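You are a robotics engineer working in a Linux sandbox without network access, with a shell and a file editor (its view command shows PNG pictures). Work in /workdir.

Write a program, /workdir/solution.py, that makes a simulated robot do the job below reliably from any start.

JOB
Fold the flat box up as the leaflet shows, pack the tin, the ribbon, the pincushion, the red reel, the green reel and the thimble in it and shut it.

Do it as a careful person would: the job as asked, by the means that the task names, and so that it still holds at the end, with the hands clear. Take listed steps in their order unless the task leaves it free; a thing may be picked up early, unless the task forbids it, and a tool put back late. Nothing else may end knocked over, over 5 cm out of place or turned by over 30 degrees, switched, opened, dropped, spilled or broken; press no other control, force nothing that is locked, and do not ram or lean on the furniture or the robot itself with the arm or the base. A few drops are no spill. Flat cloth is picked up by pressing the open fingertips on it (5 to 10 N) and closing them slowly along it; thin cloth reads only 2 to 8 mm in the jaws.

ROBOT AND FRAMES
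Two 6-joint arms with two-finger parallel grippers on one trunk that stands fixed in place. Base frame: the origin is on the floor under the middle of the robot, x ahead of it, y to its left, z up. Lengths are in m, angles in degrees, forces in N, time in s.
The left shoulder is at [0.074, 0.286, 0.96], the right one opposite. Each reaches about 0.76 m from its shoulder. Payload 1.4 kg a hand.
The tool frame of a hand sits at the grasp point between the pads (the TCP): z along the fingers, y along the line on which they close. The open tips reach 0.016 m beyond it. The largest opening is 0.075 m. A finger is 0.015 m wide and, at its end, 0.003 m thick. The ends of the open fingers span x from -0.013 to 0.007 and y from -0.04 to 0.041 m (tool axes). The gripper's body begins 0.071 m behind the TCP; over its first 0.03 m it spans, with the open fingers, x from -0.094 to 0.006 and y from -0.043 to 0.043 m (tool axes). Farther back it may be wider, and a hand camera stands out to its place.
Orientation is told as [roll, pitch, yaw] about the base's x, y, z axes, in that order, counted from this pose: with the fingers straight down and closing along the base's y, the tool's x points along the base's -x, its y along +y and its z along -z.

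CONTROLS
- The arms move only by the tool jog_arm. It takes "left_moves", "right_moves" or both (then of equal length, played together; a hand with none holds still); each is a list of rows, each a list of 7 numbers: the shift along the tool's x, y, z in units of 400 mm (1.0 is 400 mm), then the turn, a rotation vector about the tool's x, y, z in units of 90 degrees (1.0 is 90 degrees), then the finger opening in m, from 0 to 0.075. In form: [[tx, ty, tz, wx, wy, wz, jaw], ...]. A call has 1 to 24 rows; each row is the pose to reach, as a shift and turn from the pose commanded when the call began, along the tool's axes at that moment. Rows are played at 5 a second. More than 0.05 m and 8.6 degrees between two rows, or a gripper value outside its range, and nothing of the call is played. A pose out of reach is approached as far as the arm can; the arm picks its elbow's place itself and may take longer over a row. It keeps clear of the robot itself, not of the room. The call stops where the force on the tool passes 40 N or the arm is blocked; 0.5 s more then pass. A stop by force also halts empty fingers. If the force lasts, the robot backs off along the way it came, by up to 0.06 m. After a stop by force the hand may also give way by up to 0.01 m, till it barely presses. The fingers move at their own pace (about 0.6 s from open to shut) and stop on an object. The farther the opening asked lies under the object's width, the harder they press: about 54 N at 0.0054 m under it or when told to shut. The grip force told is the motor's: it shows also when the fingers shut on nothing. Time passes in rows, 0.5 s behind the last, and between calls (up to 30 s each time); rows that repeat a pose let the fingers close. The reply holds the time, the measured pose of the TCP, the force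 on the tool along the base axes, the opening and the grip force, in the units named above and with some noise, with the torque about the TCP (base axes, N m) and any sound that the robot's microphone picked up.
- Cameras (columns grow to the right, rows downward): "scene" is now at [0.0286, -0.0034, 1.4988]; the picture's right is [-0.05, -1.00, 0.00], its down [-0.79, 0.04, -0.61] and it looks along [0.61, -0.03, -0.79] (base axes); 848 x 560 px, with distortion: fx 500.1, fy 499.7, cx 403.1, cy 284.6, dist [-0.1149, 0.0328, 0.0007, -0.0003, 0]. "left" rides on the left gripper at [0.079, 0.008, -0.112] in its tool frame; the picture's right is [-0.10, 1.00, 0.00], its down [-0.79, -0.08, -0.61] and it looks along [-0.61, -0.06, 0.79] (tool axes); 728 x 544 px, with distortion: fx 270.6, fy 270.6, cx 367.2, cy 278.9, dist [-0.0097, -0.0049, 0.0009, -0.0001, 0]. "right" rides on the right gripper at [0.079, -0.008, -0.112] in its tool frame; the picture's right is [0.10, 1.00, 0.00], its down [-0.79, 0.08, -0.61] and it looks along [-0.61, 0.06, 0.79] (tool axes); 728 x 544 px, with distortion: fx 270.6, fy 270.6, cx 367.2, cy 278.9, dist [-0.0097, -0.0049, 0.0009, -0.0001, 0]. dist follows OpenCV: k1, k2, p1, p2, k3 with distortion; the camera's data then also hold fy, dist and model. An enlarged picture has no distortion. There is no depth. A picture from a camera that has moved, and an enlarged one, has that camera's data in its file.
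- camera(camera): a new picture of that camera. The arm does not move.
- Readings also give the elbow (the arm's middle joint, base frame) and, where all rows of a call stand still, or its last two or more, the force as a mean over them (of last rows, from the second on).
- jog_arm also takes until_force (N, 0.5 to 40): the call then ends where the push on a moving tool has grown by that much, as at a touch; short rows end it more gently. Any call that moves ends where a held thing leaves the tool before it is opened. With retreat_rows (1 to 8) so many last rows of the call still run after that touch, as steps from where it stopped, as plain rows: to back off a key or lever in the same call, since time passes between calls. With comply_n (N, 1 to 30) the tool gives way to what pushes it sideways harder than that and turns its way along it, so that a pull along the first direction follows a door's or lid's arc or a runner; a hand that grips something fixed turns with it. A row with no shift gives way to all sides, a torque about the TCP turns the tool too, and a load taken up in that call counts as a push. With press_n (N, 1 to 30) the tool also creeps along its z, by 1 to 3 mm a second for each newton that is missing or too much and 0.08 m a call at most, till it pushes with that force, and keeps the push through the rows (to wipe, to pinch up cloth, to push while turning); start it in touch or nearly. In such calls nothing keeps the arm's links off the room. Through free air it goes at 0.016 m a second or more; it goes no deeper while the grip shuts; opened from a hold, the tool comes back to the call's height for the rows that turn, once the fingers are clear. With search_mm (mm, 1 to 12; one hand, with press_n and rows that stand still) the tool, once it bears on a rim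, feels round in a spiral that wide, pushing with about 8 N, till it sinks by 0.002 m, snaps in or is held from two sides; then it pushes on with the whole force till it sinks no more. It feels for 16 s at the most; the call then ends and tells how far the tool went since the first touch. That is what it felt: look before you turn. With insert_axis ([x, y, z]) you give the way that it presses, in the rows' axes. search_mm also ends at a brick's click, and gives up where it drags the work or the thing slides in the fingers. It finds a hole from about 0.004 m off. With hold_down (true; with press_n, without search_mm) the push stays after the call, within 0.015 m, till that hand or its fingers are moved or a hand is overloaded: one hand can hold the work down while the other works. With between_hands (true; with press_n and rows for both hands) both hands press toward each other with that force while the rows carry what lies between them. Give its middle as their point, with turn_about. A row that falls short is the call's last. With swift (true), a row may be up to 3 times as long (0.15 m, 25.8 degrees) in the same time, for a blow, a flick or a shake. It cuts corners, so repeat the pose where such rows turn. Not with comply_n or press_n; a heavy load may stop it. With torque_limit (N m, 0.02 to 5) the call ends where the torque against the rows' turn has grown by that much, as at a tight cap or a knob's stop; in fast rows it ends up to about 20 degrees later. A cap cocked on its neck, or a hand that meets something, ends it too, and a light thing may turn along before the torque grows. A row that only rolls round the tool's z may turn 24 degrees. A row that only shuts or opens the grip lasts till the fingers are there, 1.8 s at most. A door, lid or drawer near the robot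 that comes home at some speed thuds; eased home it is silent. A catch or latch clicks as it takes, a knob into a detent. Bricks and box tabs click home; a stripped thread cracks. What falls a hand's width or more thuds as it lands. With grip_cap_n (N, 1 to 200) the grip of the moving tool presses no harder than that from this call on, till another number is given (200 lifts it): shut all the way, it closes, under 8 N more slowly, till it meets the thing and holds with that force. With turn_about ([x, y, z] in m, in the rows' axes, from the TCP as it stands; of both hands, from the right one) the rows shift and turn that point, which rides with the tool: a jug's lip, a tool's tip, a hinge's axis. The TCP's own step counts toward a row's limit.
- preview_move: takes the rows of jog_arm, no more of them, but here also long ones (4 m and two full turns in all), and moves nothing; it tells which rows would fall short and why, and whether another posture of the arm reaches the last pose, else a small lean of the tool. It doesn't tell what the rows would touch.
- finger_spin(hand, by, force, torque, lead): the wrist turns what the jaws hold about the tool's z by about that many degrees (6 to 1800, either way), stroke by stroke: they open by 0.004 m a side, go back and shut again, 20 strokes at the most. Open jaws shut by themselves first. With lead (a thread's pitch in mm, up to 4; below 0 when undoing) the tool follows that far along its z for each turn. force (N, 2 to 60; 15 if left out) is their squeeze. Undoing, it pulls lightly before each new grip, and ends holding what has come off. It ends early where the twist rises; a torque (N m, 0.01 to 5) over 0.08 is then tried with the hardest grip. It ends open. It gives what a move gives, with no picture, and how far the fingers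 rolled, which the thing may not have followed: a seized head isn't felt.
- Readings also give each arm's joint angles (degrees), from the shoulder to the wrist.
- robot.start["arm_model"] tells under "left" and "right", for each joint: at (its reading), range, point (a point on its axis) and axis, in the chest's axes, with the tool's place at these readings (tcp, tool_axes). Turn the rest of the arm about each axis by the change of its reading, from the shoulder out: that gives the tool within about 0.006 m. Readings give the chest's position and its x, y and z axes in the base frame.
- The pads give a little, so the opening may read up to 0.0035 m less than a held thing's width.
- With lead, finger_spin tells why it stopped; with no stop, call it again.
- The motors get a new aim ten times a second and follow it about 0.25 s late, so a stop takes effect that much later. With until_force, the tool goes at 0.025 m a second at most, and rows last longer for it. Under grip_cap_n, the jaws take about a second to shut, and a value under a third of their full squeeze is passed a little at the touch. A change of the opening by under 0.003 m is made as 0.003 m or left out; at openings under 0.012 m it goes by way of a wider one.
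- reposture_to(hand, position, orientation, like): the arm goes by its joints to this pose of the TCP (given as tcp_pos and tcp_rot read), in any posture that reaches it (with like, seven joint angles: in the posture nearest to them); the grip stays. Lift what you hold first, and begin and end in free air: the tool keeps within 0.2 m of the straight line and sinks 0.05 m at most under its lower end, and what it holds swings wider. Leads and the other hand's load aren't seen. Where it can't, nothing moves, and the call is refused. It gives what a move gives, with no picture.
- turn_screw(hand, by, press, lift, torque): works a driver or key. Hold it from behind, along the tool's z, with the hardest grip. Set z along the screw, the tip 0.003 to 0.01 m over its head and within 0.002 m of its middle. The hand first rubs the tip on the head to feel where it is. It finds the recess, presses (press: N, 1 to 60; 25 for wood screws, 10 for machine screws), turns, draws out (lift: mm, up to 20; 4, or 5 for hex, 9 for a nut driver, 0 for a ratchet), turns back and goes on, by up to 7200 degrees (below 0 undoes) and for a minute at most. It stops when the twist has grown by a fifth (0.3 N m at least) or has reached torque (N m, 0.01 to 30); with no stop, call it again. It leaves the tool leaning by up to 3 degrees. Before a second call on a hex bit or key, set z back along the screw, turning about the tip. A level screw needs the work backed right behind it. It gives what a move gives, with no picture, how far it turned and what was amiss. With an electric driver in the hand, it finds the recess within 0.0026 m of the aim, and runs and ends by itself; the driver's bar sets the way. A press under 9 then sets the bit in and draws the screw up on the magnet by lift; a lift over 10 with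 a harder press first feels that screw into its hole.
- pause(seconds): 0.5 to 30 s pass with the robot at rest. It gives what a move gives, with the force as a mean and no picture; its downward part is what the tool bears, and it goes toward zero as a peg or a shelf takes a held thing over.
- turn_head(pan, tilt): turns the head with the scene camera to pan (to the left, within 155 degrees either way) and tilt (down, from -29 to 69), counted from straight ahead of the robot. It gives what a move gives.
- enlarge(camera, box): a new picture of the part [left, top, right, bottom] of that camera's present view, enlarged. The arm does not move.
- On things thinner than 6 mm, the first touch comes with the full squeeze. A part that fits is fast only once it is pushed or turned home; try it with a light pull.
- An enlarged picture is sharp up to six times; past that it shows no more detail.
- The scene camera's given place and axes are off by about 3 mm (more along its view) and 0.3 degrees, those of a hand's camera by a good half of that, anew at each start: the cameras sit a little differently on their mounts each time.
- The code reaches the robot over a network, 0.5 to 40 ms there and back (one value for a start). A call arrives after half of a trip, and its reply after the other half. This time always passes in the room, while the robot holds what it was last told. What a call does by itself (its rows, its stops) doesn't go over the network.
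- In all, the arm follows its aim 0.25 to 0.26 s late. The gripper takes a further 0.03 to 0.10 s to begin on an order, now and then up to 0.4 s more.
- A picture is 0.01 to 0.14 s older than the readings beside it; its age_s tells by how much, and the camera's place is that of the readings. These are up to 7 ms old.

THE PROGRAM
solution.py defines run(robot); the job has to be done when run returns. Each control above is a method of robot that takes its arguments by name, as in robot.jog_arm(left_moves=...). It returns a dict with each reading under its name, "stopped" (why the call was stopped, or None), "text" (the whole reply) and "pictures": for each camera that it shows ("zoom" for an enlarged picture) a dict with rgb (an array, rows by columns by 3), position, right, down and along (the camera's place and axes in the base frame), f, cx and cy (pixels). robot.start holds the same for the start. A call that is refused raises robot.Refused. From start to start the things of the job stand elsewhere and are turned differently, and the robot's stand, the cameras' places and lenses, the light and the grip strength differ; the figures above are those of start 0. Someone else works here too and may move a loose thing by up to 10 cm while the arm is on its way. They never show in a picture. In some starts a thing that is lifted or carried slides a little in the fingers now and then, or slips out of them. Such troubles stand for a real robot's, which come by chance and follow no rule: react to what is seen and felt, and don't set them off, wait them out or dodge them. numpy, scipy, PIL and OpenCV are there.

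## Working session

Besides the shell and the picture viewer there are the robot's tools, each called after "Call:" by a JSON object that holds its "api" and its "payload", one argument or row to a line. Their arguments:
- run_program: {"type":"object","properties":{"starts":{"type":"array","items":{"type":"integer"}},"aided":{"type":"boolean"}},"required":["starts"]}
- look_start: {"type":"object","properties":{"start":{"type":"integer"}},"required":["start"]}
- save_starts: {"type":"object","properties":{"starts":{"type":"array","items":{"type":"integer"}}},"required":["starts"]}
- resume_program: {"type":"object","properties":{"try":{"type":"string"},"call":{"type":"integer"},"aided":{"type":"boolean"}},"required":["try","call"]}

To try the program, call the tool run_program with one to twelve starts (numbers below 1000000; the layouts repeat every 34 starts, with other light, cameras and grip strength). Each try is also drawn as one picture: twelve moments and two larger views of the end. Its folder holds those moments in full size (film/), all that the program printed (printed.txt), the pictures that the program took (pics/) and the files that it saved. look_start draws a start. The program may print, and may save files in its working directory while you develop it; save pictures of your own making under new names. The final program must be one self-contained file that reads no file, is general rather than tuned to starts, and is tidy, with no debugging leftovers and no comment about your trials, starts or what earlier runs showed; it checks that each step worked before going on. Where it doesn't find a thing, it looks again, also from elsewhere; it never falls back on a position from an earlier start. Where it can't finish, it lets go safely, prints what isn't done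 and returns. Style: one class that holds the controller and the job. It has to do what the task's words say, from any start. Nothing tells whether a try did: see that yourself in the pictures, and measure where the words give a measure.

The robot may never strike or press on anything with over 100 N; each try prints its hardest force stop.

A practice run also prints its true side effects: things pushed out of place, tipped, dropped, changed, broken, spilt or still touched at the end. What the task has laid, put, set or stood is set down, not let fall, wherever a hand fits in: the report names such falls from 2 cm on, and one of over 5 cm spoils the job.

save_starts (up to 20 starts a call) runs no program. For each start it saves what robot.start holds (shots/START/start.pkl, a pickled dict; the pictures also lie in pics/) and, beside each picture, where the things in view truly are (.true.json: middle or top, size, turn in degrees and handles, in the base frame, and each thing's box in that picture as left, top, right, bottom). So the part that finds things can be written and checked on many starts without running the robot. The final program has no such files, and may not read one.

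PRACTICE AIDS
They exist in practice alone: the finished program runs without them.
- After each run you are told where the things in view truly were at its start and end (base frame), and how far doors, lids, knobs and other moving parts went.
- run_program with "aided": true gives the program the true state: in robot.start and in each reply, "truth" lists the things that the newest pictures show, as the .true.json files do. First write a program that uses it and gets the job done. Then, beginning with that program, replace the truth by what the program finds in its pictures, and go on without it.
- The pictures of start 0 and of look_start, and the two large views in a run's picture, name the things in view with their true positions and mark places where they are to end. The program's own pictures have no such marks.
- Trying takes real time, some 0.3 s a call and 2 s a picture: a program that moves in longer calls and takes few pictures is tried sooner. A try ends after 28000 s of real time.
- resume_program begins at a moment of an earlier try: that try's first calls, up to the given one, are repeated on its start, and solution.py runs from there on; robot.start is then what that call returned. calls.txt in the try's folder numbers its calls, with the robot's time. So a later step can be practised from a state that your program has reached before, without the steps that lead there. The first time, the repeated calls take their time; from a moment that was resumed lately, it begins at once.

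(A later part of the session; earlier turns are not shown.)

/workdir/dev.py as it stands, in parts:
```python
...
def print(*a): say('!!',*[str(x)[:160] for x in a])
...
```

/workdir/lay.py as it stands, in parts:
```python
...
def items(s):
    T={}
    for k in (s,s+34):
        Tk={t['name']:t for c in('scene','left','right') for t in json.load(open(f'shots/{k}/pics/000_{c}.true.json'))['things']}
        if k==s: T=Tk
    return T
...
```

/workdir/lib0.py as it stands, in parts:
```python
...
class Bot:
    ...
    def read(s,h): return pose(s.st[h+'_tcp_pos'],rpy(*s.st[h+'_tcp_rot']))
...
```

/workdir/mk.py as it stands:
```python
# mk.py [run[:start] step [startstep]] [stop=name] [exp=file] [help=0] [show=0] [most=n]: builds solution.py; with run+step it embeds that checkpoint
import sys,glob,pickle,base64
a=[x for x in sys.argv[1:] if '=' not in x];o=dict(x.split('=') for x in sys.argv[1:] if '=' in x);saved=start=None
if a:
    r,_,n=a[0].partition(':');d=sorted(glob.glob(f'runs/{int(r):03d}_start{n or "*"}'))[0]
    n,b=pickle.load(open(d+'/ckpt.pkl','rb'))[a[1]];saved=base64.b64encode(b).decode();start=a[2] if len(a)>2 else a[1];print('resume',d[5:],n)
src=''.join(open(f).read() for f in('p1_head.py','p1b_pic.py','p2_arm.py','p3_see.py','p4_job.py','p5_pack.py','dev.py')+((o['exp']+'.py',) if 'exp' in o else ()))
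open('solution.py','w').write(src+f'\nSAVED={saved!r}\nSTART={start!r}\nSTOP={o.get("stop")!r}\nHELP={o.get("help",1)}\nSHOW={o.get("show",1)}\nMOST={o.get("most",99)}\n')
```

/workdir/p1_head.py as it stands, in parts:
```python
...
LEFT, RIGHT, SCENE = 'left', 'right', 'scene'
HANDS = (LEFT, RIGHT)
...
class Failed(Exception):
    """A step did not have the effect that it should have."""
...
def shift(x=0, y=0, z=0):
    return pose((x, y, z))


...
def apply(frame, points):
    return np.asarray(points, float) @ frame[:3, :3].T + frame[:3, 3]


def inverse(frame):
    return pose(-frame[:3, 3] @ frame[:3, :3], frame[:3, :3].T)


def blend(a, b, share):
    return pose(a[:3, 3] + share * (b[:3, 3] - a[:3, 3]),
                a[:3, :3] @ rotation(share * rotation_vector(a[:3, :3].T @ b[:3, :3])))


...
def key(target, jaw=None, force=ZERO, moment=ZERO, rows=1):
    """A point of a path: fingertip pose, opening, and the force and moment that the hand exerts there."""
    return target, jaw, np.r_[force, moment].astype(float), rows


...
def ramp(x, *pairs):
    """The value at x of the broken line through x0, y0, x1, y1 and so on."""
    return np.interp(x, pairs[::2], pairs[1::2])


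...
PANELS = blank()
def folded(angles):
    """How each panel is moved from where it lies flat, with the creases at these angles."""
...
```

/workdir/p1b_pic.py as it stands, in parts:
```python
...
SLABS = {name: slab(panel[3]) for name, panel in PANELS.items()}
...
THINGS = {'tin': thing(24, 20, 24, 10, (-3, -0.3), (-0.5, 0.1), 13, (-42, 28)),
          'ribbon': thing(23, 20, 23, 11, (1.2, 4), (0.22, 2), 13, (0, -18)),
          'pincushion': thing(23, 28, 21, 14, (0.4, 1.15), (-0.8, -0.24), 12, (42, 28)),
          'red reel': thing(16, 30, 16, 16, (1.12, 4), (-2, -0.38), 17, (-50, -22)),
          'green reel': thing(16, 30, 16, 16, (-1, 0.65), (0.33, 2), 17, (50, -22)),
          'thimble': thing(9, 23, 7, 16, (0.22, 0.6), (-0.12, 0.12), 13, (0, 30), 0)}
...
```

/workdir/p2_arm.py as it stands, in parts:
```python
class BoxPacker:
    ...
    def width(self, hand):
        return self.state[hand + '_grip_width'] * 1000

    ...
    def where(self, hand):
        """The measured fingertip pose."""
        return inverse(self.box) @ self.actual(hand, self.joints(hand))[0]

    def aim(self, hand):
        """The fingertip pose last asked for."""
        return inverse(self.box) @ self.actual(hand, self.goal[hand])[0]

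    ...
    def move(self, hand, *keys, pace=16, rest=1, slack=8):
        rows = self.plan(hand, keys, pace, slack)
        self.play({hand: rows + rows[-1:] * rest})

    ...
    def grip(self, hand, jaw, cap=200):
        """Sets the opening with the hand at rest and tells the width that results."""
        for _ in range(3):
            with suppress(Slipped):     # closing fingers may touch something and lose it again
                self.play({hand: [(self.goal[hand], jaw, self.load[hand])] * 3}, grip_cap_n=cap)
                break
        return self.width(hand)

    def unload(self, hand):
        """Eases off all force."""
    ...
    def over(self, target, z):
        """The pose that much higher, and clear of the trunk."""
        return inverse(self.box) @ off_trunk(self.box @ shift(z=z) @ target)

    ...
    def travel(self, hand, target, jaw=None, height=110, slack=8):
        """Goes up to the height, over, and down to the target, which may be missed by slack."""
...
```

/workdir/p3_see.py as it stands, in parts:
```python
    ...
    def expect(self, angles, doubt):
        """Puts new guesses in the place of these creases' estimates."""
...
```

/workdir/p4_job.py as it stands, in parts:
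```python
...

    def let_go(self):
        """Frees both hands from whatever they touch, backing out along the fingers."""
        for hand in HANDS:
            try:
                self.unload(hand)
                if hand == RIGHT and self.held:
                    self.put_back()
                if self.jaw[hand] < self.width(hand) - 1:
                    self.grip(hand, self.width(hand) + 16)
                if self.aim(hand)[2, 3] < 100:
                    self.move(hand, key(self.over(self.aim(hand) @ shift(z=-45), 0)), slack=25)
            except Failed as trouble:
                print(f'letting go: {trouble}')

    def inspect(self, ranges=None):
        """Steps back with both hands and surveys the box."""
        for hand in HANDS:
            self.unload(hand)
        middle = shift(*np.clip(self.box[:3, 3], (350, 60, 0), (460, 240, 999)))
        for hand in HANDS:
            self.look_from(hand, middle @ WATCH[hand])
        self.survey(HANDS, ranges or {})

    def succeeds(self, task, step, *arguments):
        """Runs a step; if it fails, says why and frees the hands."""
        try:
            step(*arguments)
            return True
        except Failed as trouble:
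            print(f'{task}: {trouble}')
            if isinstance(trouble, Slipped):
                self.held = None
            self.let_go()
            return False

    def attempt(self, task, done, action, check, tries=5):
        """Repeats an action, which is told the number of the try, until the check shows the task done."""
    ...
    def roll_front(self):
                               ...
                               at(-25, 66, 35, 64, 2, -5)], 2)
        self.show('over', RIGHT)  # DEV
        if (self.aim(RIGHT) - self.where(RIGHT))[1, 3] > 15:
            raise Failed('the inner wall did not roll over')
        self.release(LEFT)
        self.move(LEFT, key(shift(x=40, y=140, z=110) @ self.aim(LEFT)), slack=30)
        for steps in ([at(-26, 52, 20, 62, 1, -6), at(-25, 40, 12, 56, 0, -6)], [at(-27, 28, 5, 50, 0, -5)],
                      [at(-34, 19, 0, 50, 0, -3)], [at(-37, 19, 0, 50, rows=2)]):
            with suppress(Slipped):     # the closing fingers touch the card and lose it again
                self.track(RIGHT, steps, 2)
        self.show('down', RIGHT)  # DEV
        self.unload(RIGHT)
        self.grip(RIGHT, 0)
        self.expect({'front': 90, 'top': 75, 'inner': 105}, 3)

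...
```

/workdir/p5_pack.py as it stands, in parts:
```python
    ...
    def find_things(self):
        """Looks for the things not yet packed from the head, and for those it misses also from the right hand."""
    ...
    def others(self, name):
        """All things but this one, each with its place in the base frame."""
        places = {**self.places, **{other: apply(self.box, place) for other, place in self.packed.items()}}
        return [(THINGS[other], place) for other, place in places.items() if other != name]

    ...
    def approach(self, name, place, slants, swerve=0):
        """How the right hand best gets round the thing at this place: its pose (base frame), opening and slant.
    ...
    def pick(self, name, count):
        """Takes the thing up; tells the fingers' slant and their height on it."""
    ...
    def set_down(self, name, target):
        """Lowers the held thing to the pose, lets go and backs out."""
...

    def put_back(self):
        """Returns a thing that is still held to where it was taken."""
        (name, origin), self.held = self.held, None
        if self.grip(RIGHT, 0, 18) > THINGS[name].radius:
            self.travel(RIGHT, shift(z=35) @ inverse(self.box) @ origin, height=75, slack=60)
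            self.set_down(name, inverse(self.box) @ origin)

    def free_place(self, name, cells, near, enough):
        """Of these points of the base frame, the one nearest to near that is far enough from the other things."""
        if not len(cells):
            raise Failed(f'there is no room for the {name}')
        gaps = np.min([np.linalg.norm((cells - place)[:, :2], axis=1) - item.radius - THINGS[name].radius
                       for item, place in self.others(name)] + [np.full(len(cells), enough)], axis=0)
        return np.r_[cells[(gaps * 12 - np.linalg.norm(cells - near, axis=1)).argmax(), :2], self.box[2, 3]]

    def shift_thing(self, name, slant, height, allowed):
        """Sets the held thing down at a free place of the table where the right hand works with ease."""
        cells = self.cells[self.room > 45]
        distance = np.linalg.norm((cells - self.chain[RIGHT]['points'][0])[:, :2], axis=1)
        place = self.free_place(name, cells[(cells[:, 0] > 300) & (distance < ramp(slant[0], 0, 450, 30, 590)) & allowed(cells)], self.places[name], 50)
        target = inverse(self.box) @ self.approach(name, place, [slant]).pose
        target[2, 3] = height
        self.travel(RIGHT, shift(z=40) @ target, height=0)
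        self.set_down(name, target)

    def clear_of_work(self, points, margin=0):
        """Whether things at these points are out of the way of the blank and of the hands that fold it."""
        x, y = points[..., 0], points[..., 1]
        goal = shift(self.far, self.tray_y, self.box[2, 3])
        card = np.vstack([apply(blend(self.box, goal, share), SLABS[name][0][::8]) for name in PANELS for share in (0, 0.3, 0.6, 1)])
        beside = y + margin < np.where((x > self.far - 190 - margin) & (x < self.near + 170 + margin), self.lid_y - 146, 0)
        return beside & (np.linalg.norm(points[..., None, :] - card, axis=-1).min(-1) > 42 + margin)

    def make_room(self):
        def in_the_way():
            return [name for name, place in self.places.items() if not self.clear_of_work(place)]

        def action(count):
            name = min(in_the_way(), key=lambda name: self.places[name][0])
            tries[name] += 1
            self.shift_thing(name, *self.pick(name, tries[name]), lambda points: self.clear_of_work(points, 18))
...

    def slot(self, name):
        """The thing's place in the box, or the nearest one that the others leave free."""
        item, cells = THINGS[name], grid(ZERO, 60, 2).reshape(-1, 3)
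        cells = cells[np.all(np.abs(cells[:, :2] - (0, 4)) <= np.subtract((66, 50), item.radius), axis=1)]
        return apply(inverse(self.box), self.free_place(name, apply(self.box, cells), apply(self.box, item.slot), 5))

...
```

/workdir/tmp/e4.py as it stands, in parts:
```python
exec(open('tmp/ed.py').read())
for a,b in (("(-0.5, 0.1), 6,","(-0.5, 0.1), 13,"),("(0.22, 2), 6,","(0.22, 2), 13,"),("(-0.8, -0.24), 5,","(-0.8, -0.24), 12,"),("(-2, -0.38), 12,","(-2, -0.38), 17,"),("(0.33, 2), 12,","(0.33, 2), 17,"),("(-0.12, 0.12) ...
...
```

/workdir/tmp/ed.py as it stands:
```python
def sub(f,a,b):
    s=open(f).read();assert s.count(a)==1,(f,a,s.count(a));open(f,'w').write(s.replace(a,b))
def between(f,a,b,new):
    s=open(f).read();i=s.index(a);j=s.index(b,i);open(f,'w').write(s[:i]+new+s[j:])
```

```bash
cd /workdir && cat dry.py; cat tmp/all.sh
```

```text
# kinematic mock: dry.py [start] [far=..] [near=..] [-v] [-q] [@call]; reports limits, hand-hand and plate clearances per step (needs a build without checkpoint)
import pickle,sys,json,numpy as np,cv2,copy
G={};exec(open('solution.py').read(),G);globals().update({k:G[k] for k in('pose','rotation','rotation_vector','Rotation','inverse','apply','TIP','DOWN','HANDS','shift','turn','Z','PLACE','ANGLES','CREASES','THINGS','SLABS','SCENE')})
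G.update(SAVED=None,START=None,SHOW=0,MOST=2)
ROWS=[int(a[1:]) for a in sys.argv if a[0]=='@'];O=dict(a.split('=') for a in sys.argv if '=' in a);N=([int(a) for a in sys.argv[1:] if a.isdigit()]+[19])[0];G['STOP']=O.get('stop',G['STOP'])
def links(K,h,q):
    c=K.chain[h];T=np.eye(4);P=[];A=[]
    for p,a,d in zip(c['points'],c['axes'],q-c['zero']):
        P.append(apply(T,p));A.append(T[:3,:3]@a);R=rotation(a*d);T=T@pose(p-R@p,R)
    return T@c['tip']@inverse(TIP),P,A
def spheres(K,h,q,jaw):
    T,P,A=links(K,h,q);L=[]
    for s in(-1,1):
        L+=[(-3,s*(jaw/2+2),8,6),(-8,s*(jaw/2+4),-8,10),(-8,s*(jaw/2+7),-30,13),(-32,s*(jaw/2+7),-32,13)]+[(x,s*(jaw/2+12),-58,14) for x in(-8,-30,-52,-74)]
    L+=[(x,y,-84,16) for x in(-10,-44,-78) for y in(-29,0,29)]+[(-44,0,z,31) for z in(-105,-130,-155)]+[(90,0,-122,18),(55,0,-127,8),(20,0,-127,8)]
    L=np.array(L);C2=[P[4],P[4]-A[4]*40,P[3]]+[P[3]+(P[2]-P[3])*f for f in(.2,.4,.6,.8,1)]
    return np.vstack([apply(T,L[:,:3]),C2]),np.r_[L[:,3],[32,34]+[36]*6]
def ST():
    f=sys._getframe();o=[]
    while f: o.append(f.f_code.co_name);f=f.f_back
    o=o[o.index('play')+1:];return '<'.join([x for x in o if x not in('move','<lambda>','run','<module>','travel','attempt','act','action')][:2])
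LOW=[];LIM=dict(guard=0,cmd=24,cplate=5,hands=20,low=10,leaf=15,item=5,card=6)
class Width(float):
    def __new__(c,v=.003): return float.__new__(c,v)
    __array_ufunc__=None
    def __mul__(s,o): return Width(float(s)*o)
    def __lt__(s,o): return o>20 and sys._getframe(1).f_code.co_name=='pick' or o>40 or 'set_down' not in sys._getframe(1).f_code.co_name
    def __gt__(s,o): return True
class Mock:
    class Refused(Exception):pass
    def __init__(s,n):
        s.start=pickle.load(open(f'shots/{n}/start.pkl','rb'));s.K=G['BoxPacker'](s);s.pics=s.start['pictures']
        s.st=dict(s.start);s.q={h:s.K.joints(h) for h in HANDS};s.jaw={h:75 for h in HANDS};s.m={};s.name=''
        s.T={t['name']:t for t in json.load(open(f'shots/{n}/pics/000_scene.true.json'))['things']}
    def sense(s,h):
        q=s.dev.goal[h];T=links(s.K,h,q)[0];s.st[h+'_tcp_pos']=(T[:3,3]/1000).tolist();s.st[h+'_tcp_rot']=Rotation.from_matrix(T[:3,:3]@DOWN).as_euler('xyz',degrees=True).tolist();s.st[h+'_joint angles']=np.insert(np.degrees(q),2,0).tolist()
    def note(s,k,v,h=''):
        if round(v)<s.m.get(k,(999,))[0]: s.m[k]=(round(v),s.dev.count+1,h,ST())
    def rows(s,plans):
        d=s.dev;keep={k:copy.deepcopy(getattr(d,k)) for k in('lead','goal','strain','load')}
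        card=np.vstack([apply(F,SLABS[n][0][::2]) for n,F in d.panels().items()]);card=card[card[:,2]>748]
        for i in range(max(map(len,plans.values()))):
            for h,p in plans.items(): s.q[h],s.jaw[h],ld=p[min(i,len(p)-1)];d.commands(h,s.q[h],ld)
            C={h:d.goal[h]+d.strain[h]+d.lead[h] if h in d.goal else s.q[h] for h in HANDS}
            (a,r),(b,_),(a1,_),(b1,_)=[spheres(s.K,h,Q[h],s.jaw[h]) for Q in(s.q,C) for h in HANDS]
            gap=lambda a,b:np.linalg.norm(a[:,None]-b,axis=2)-r[:,None]-r
            if d.count+1 in ROWS: print(i+1,[(round(g.min()),np.unravel_index(g.argmin(),g.shape)) for g in(gap(a,b),gap(a1,b1))],[np.degrees(s.q[h]).round() for h in plans])
            s.note('cmd',gap(a1,b1).min());s.note('hands',gap(a,b).min())
            for h,c,c1 in(('left',a,a1),('right',b,b1)):
                if h not in plans: continue
                g=np.hypot(np.maximum(c1[:,0]-160,0),np.maximum(np.abs(c1[:,2]-818)-32,0))-r-np.r_[[12]*16,[25]*12,0,0,0,[15]*8];s.note('cplate',g.min(),h[0]+str(g.argmin())+str(c1[g.argmin()].round().astype(int)));k=np.r_[4:8,12:len(r)]
                s.note('low',(c[k,2]-r[k]).min()-740,h[0])
                if hasattr(d,'leaflet'): s.note('leaf',(d.leaflet+(c[:,2]-740)*.25-c[:,0]-r)[(c[:,2]<1010)&(c[:,1]>0)&(c[:,1]<450)].min(initial=999),h[0])
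                if len(card): s.note('card',(np.linalg.norm(c[16:,None]-card,axis=2)-r[16:,None]).min(),h[0])
                if s.name not in('room','pack','bear'): LOW.extend((s.name,*x) for x in np.c_[c,r][c[:,2]-r<740+38]); LOW.extend((s.name,*x,0) for F in[d.panels()] for n in F for x in apply(F[n],SLABS[n][0][::12]) if i==0 and s.name!='place')
                s.note('guard',-G['off_trunk'](d.forward(h,C[h])[0],3)[0,3]+d.forward(h,C[h])[0][0,3],h[0])
                if s.name not in('room','pack'):
                    for n,p in d.places.items(): s.note('item',(np.hypot(np.maximum(np.hypot(*(c-p).T[:2])-THINGS[n].radius,0),np.maximum(c[:,2]-740-THINGS[n].height,0))-r).min(),h[0]+n[:3])
        d.__dict__.update(keep)
    def jog_arm(s,**k):
        s.st['clock']+=9
        for h in HANDS:
            if h+'_moves' in k: s.sense(h);s.st[h+'_grip_width']=s.dev.jaw[h]/1000 or Width()
        return dict(s.st,text='',stopped=None,heard='click' if s.name=='front' and s.dev.load['left'][2]<-15 and s.dev.angles['front']>80 else None)
    def __getattr__(s,n): return lambda **k:dict(s.st,text='')
M=Mock(N);B=G['BoxPacker']
class D(G['Dev']):
    def __init__(s,r): super().__init__(r);M.dev=s
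    def play(s,plans,**k):
        if '-f' not in sys.argv: M.rows(plans)
        B.play(s,plans,**k)
    def mark(s,name):
        bad=['%s %d@%d%s:%s'%(k,*v) for k,v in M.m.items() if v[0]<LIM[k]]
        if M.m and (bad or '-q' not in sys.argv): print('  %-6s'%M.name,*['%s %d'%(k,v[0]) for k,v in M.m.items() if v[0]>=LIM[k] and v[0]<60 and '-q' not in sys.argv],'!!'*bool(bad),*bad)
        M.m={};M.name=s.step=name
    def set(s,n,a): s.expect({n:a},1)
    def look(s,c): return s.view(c,M.pics[c])
    def fit(s,*a): pass
    def glance(s,h): pass
    def conflicts(s,v): return 0
    def search(s,*a): t=M.T['flat box'];s.belief[PLACE]=t['centre'][0]*1000,t['centre'][1]*1000,740,t['yaw'];s.adopt(s.belief)
    def measure_table(s):
        B.measure_table(s);s.leaflet=float(O.get('leaflet',620));s.edge=float(O.get('edge',200));s.room=np.maximum(s.room,60*((s.cells[...,1]>-200)&(s.cells[...,1]<100)&(s.cells[...,0]>s.edge+45)))
    def survey(s,hands,ranges):
        for n in ranges:
            a=s.angles[n]
            if n.endswith(('side','wing','flap')) and 'lid' not in ranges: s.set(n,20 if a<9 else 66 if n=='flap' else 92)
    def find_things(s):
        s.park('right')
        for n in THINGS: s.places.setdefault(n,np.r_[np.multiply(M.T[n]['centre'][:2],1000),740])
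    def spot(s,v,n,c,r): return c+(1,2,0)
    def free_place(s,name,*a): s.next=B.free_place(s,name,*a);G['say']('  move',name,s.places[name].round(),s.next);return s.next
    def shift_thing(s,name,*a): B.shift_thing(s,name,*a);s.places[name]=s.next
    def press_points(s,m): p=B.press_points(s,m);G['say']('  press',p[:,:2].round().tolist());return p
    def assume(s,p): B.assume(s,shift(float(O.get('jx',0)),float(O.get('jy',0)))@p@turn(Z,float(O.get('jr',0))));G['say']('  at',s.belief[PLACE].round())
    def show(s,*a): pass
G['Dev']=D;G['pickle']=type('P',(),dict(dump=staticmethod(lambda *a:None)));G['open']=lambda *a:open('/dev/null','w')
G['run'](M);pickle.dump(LOW,open(f'tmp/low{N}.pkl','wb'))
for o in dict.fromkeys(G['OUT']):
    if '-v' in sys.argv and 'heard' not in o or o.startswith('!!'): print(o)
for p in "0 333 760" "1 243 660" "2 243 660" "3 243 660" "4 135 533" "5 198 620" "6 248 660" "7 203 620" "8 193 600" "9 208 620" "10 203 610" "11 238 650" "12 203 635" "13 288 700" "14 198 620" "15 243 660" "16 238 660" "17 203 620" "18 243 660" "19 243 660"; do echo $p; done | xargs -P2 -L1 sh -c 'python3 dry.py $0 edge=$1 leaflet=$2 -q -v > tmp/dry$0.txt 2>&1'
for n in $(seq 0 19); do grep -E '!!|FAILED|Error|room -|room [0-2] |miss [3-9]' tmp/dry$n.txt | grep -vE 'shut   !! card -[0-9]+@[0-9]+l[:a-z_<]*$' | cut -c1-170 | sed "s/^/$n /"; done
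```

```bash
cd /workdir && mkdir -p bak/r75 && cp p*.py bak/r75/ && cat > tmp/e1.py <<'EOF'
exec(open('tmp/ed.py').read())
between('p5_pack.py','    def put_back(self):','    def slot(self, name):','''    def put_back(self):
        """Returns a thing that is still held to where it was taken."""
        name, origin = self.held
        if self.grip(RIGHT, 0, 18) > THINGS[name].radius:
            self.travel(RIGHT, shift(z=35) @ inverse(self.box) @ origin, height=75, slack=60)
            self.set_down(name, inverse(self.box) @ origin)
        self.held = None

    def free_place(self, name, cells, near, enough, least=-np.inf):
        """Of these points of the base frame, the one nearest to near that is far enough from the other things."""
        gaps = np.min([np.linalg.norm((cells - place)[:, :2], axis=1) - item.radius - THINGS[name].radius
                       for item, place in self.others(name)] + [np.full(len(cells), enough)], axis=0)
        if not np.any(gaps > least):
            raise Failed(f'there is no room for the {name}')
        merit = np.where(gaps > least, gaps * 12 - np.linalg.norm(cells - near, axis=1), -np.inf)
        return np.r_[cells[merit.argmax(), :2], self.box[2, 3]]

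    def shift_thing(self, name, slant, height, allowed):
        """Sets the held thing down at a free place of the table where the right hand works with ease."""
        cells = self.cells[self.room > THINGS[name].radius + 19]
        distance = np.linalg.norm((cells - self.chain[RIGHT]['points'][0])[:, :2], axis=1)
        cells = cells[(cells[:, 0] > 300) & (distance < ramp(slant[0], 0, 450, 30, 590)) & allowed(cells)]
        place = self.free_place(name, cells, self.places[name], 36, 10)
        target = inverse(self.box) @ self.approach(name, place, [slant]).pose
        target[2, 3] = height
        self.travel(RIGHT, shift(z=40) @ target, height=0)
        self.set_down(name, target)

    def clear_of_work(self, points, margin=0):
        """Whether things at these points are out of the way of the blank and of the hands that fold it."""
        def between(low, high):
            return (points[..., 0] > low - margin) & (points[..., 0] < high + margin)
        goal = shift(self.far, self.tray_y, self.box[2, 3])
        card = np.vstack([apply(blend(self.box, goal, share), SLABS[name][0][::8]) for name in PANELS for share in (0, 0.3, 0.6, 1)])
        limit = np.select([between(self.middle - 110, self.middle + 130), between(self.far - 190, self.inside + 170)],
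                          [self.lid_y - 146, self.lid_y - 119], 90)
        return (points[..., 1] + margin < limit) & (np.linalg.norm(points[..., None, :] - card, axis=-1).min(-1) > 42 + margin)

    def make_room(self):
        """Moves aside the things that lie where the box is to be folded."""
        def in_the_way():
            return [name for name, place in self.places.items() if not self.clear_of_work(place) and tries[name] < 5]

        def action(count):
            name = min(in_the_way(), key=lambda name: (tries[name], self.places[name][0]))
            tries[name] += 1
            self.shift_thing(name, *self.pick(name, tries[name] - 1), lambda points: self.clear_of_work(points, 14))
        tries = dict.fromkeys(THINGS, 0)
        self.find_things()
        self.attempt('making room', lambda: not in_the_way(), action, self.find_things, 5 * len(THINGS))

''')
between('p4_job.py','    def let_go(self):','    def inspect(','''    def back_out(self, hand):
        self.unload(hand)
        if hand == RIGHT and self.held:
            self.put_back()
        if self.jaw[hand] < self.width(hand) - 1:
            self.grip(hand, self.width(hand) + 16)
        if self.aim(hand)[2, 3] < 100:
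            self.move(hand, key(self.over(self.aim(hand) @ shift(z=-45), 0)), slack=25)

    def let_go(self):
        """Frees both hands from whatever they touch, backing out along the fingers."""
        for hand in HANDS:
            for _ in range(3):
                try:
                    self.back_out(hand)
                    break
                except Failed as trouble:
                    print(f'letting go: {trouble}')

''')
sub('p4_job.py','''            if isinstance(trouble, Slipped):
                self.held = None
''','')
sub('p4_job.py','''        self.unload(RIGHT)
        self.grip(RIGHT, 0)
        self.expect({'front': 90''','''        with suppress(Slipped):
            self.unload(RIGHT)
        self.grip(RIGHT, 0)
        self.expect({'front': 90''')
EOF
python3 tmp/e1.py && python3 mk.py help=0 most=6 && time bash tmp/all.sh; nproc
```

```text
0   pack   !! low 0@908r:pick<stow
0    way green reel [ 787. -256.] (58, 0) 0 jaw 62 room 0 head -7
0    way green reel [ 645. -230.] (58, 0) 0 jaw 62 room 0 head 7
1   ears   !! hands 17@370:succeeds<fold_ear
1   front  !! cplate -3@438r28[174 132 783]:latch_front<succeeds guard -5@438r:latch_front<succeeds
2   ears   !! hands 17@372:succeeds<fold_ear
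2   front  !! cplate -3@440r28[174 132 783]:latch_front<succeeds guard -5@440r:latch_front<succeeds
2   pack   !! low 0@804r:pick<stow
2    way ribbon [737. -75.] (55, 0) 0 jaw 75 room -0 head 18
2    way ribbon [570. -55.] (55, 0) 0 jaw 75 room -0 head 26
3   ears   !! hands 17@418:succeeds<fold_ear
3   front  !! cplate -3@486r28[174 132 783]:latch_front<succeeds guard -5@486r:latch_front<succeeds
3  > making room 0 35
4   ears   !! hands 17@380:succeeds<fold_ear
4   front  !! cplate -3@448r28[174 132 783]:latch_front<succeeds guard -5@448r:latch_front<succeeds
4   fw     !! leaf -3@512l:tip_up<start
4  > making room 0 35
5   ears   !! hands 17@424:succeeds<fold_ear
5   front  !! cplate -3@492r28[174 132 783]:latch_front<succeeds guard -5@492r:latch_front<succeeds
5  > making room 0 35
5  > making room 1 61
6   ears   !! hands 17@370:succeeds<fold_ear
6   front  !! cplate -3@438r28[174 132 783]:latch_front<succeeds guard -5@438r:latch_front<succeeds
7   ears   !! hands 17@424:succeeds<fold_ear
7   front  !! cplate -3@492r28[174 132 783]:latch_front<succeeds guard -5@492r:latch_front<succeeds
7  > making room 0 35
7  > making room 1 61
8   ears   !! hands 17@370:succeeds<fold_ear
8   front  !! cplate -3@438r28[174 132 783]:latch_front<succeeds guard -5@438r:latch_front<succeeds
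9   ears   !! hands 17@372:succeeds<fold_ear
9   front  !! cplate -3@440r28[174 132 783]:latch_front<succeeds guard -5@440r:latch_front<succeeds
10   ears   !! hands 17@370:succeeds<fold_ear
10   front  !! cplate -3@438r28[174 132 783]:latch_front<succeeds guard -5@438r:latch_front<succeeds
11   ears   !! hands 17@396:succeeds<fold_ear item 4@268rred:hold<succeeds
11   front  !! cplate -3@464r28[174 132 783]:latch_front<succeeds guard -5@464r:latch_front<succeeds
11  > making room 0 35
12   ears   !! hands 17@422:succeeds<fold_ear
12   front  !! cplate -3@490r28[174 132 783]:latch_front<succeeds guard -5@490r:latch_front<succeeds
12  > making room 0 35
12  > making room 1 61
13   ears   !! hands 17@438:succeeds<fold_ear
13   front  !! cplate -3@506r28[174 132 783]:latch_front<succeeds guard -5@506r:latch_front<succeeds
13  > making room 0 35
14   ears   !! hands 17@436:succeeds<fold_ear
14   front  !! cplate -3@504r28[174 132 783]:latch_front<succeeds guard -5@504r:latch_front<succeeds
15   ears   !! hands 17@370:succeeds<fold_ear
15   front  !! cplate -3@438r28[174 132 783]:latch_front<succeeds guard -5@438r:latch_front<succeeds
15   pack   !! leaf -13@802r:pick<stow
16   ears   !! hands 17@488:succeeds<fold_ear
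16   front  !! cplate -3@556r28[174 132 783]:latch_front<succeeds guard -5@556r:latch_front<succeeds
16   pack   !! low 9@958r:set_down<shift_thing leaf -13@952r:grip<pick
16  > making room 0 35
16  > making room 1 61
16  > making room 2 87
17   ears   !! hands 17@396:succeeds<fold_ear
17   front  !! cplate -3@464r28[174 132 783]:latch_front<succeeds guard -5@464r:latch_front<succeeds
17   pack   !! leaf -1@888r:pick<stow
17  > making room 0 35
18   ears   !! hands 17@370:succeeds<fold_ear
18   front  !! cplate -3@438r28[174 132 783]:latch_front<succeeds guard -5@438r:latch_front<succeeds
19   ears   !! hands 17@370:succeeds<fold_ear
19   front  !! cplate -3@438r28[174 132 783]:latch_front<succeeds guard -5@438r:latch_front<succeeds
2
real	7m55.204s
user	15m19.473s
sys	0m12.312s
```

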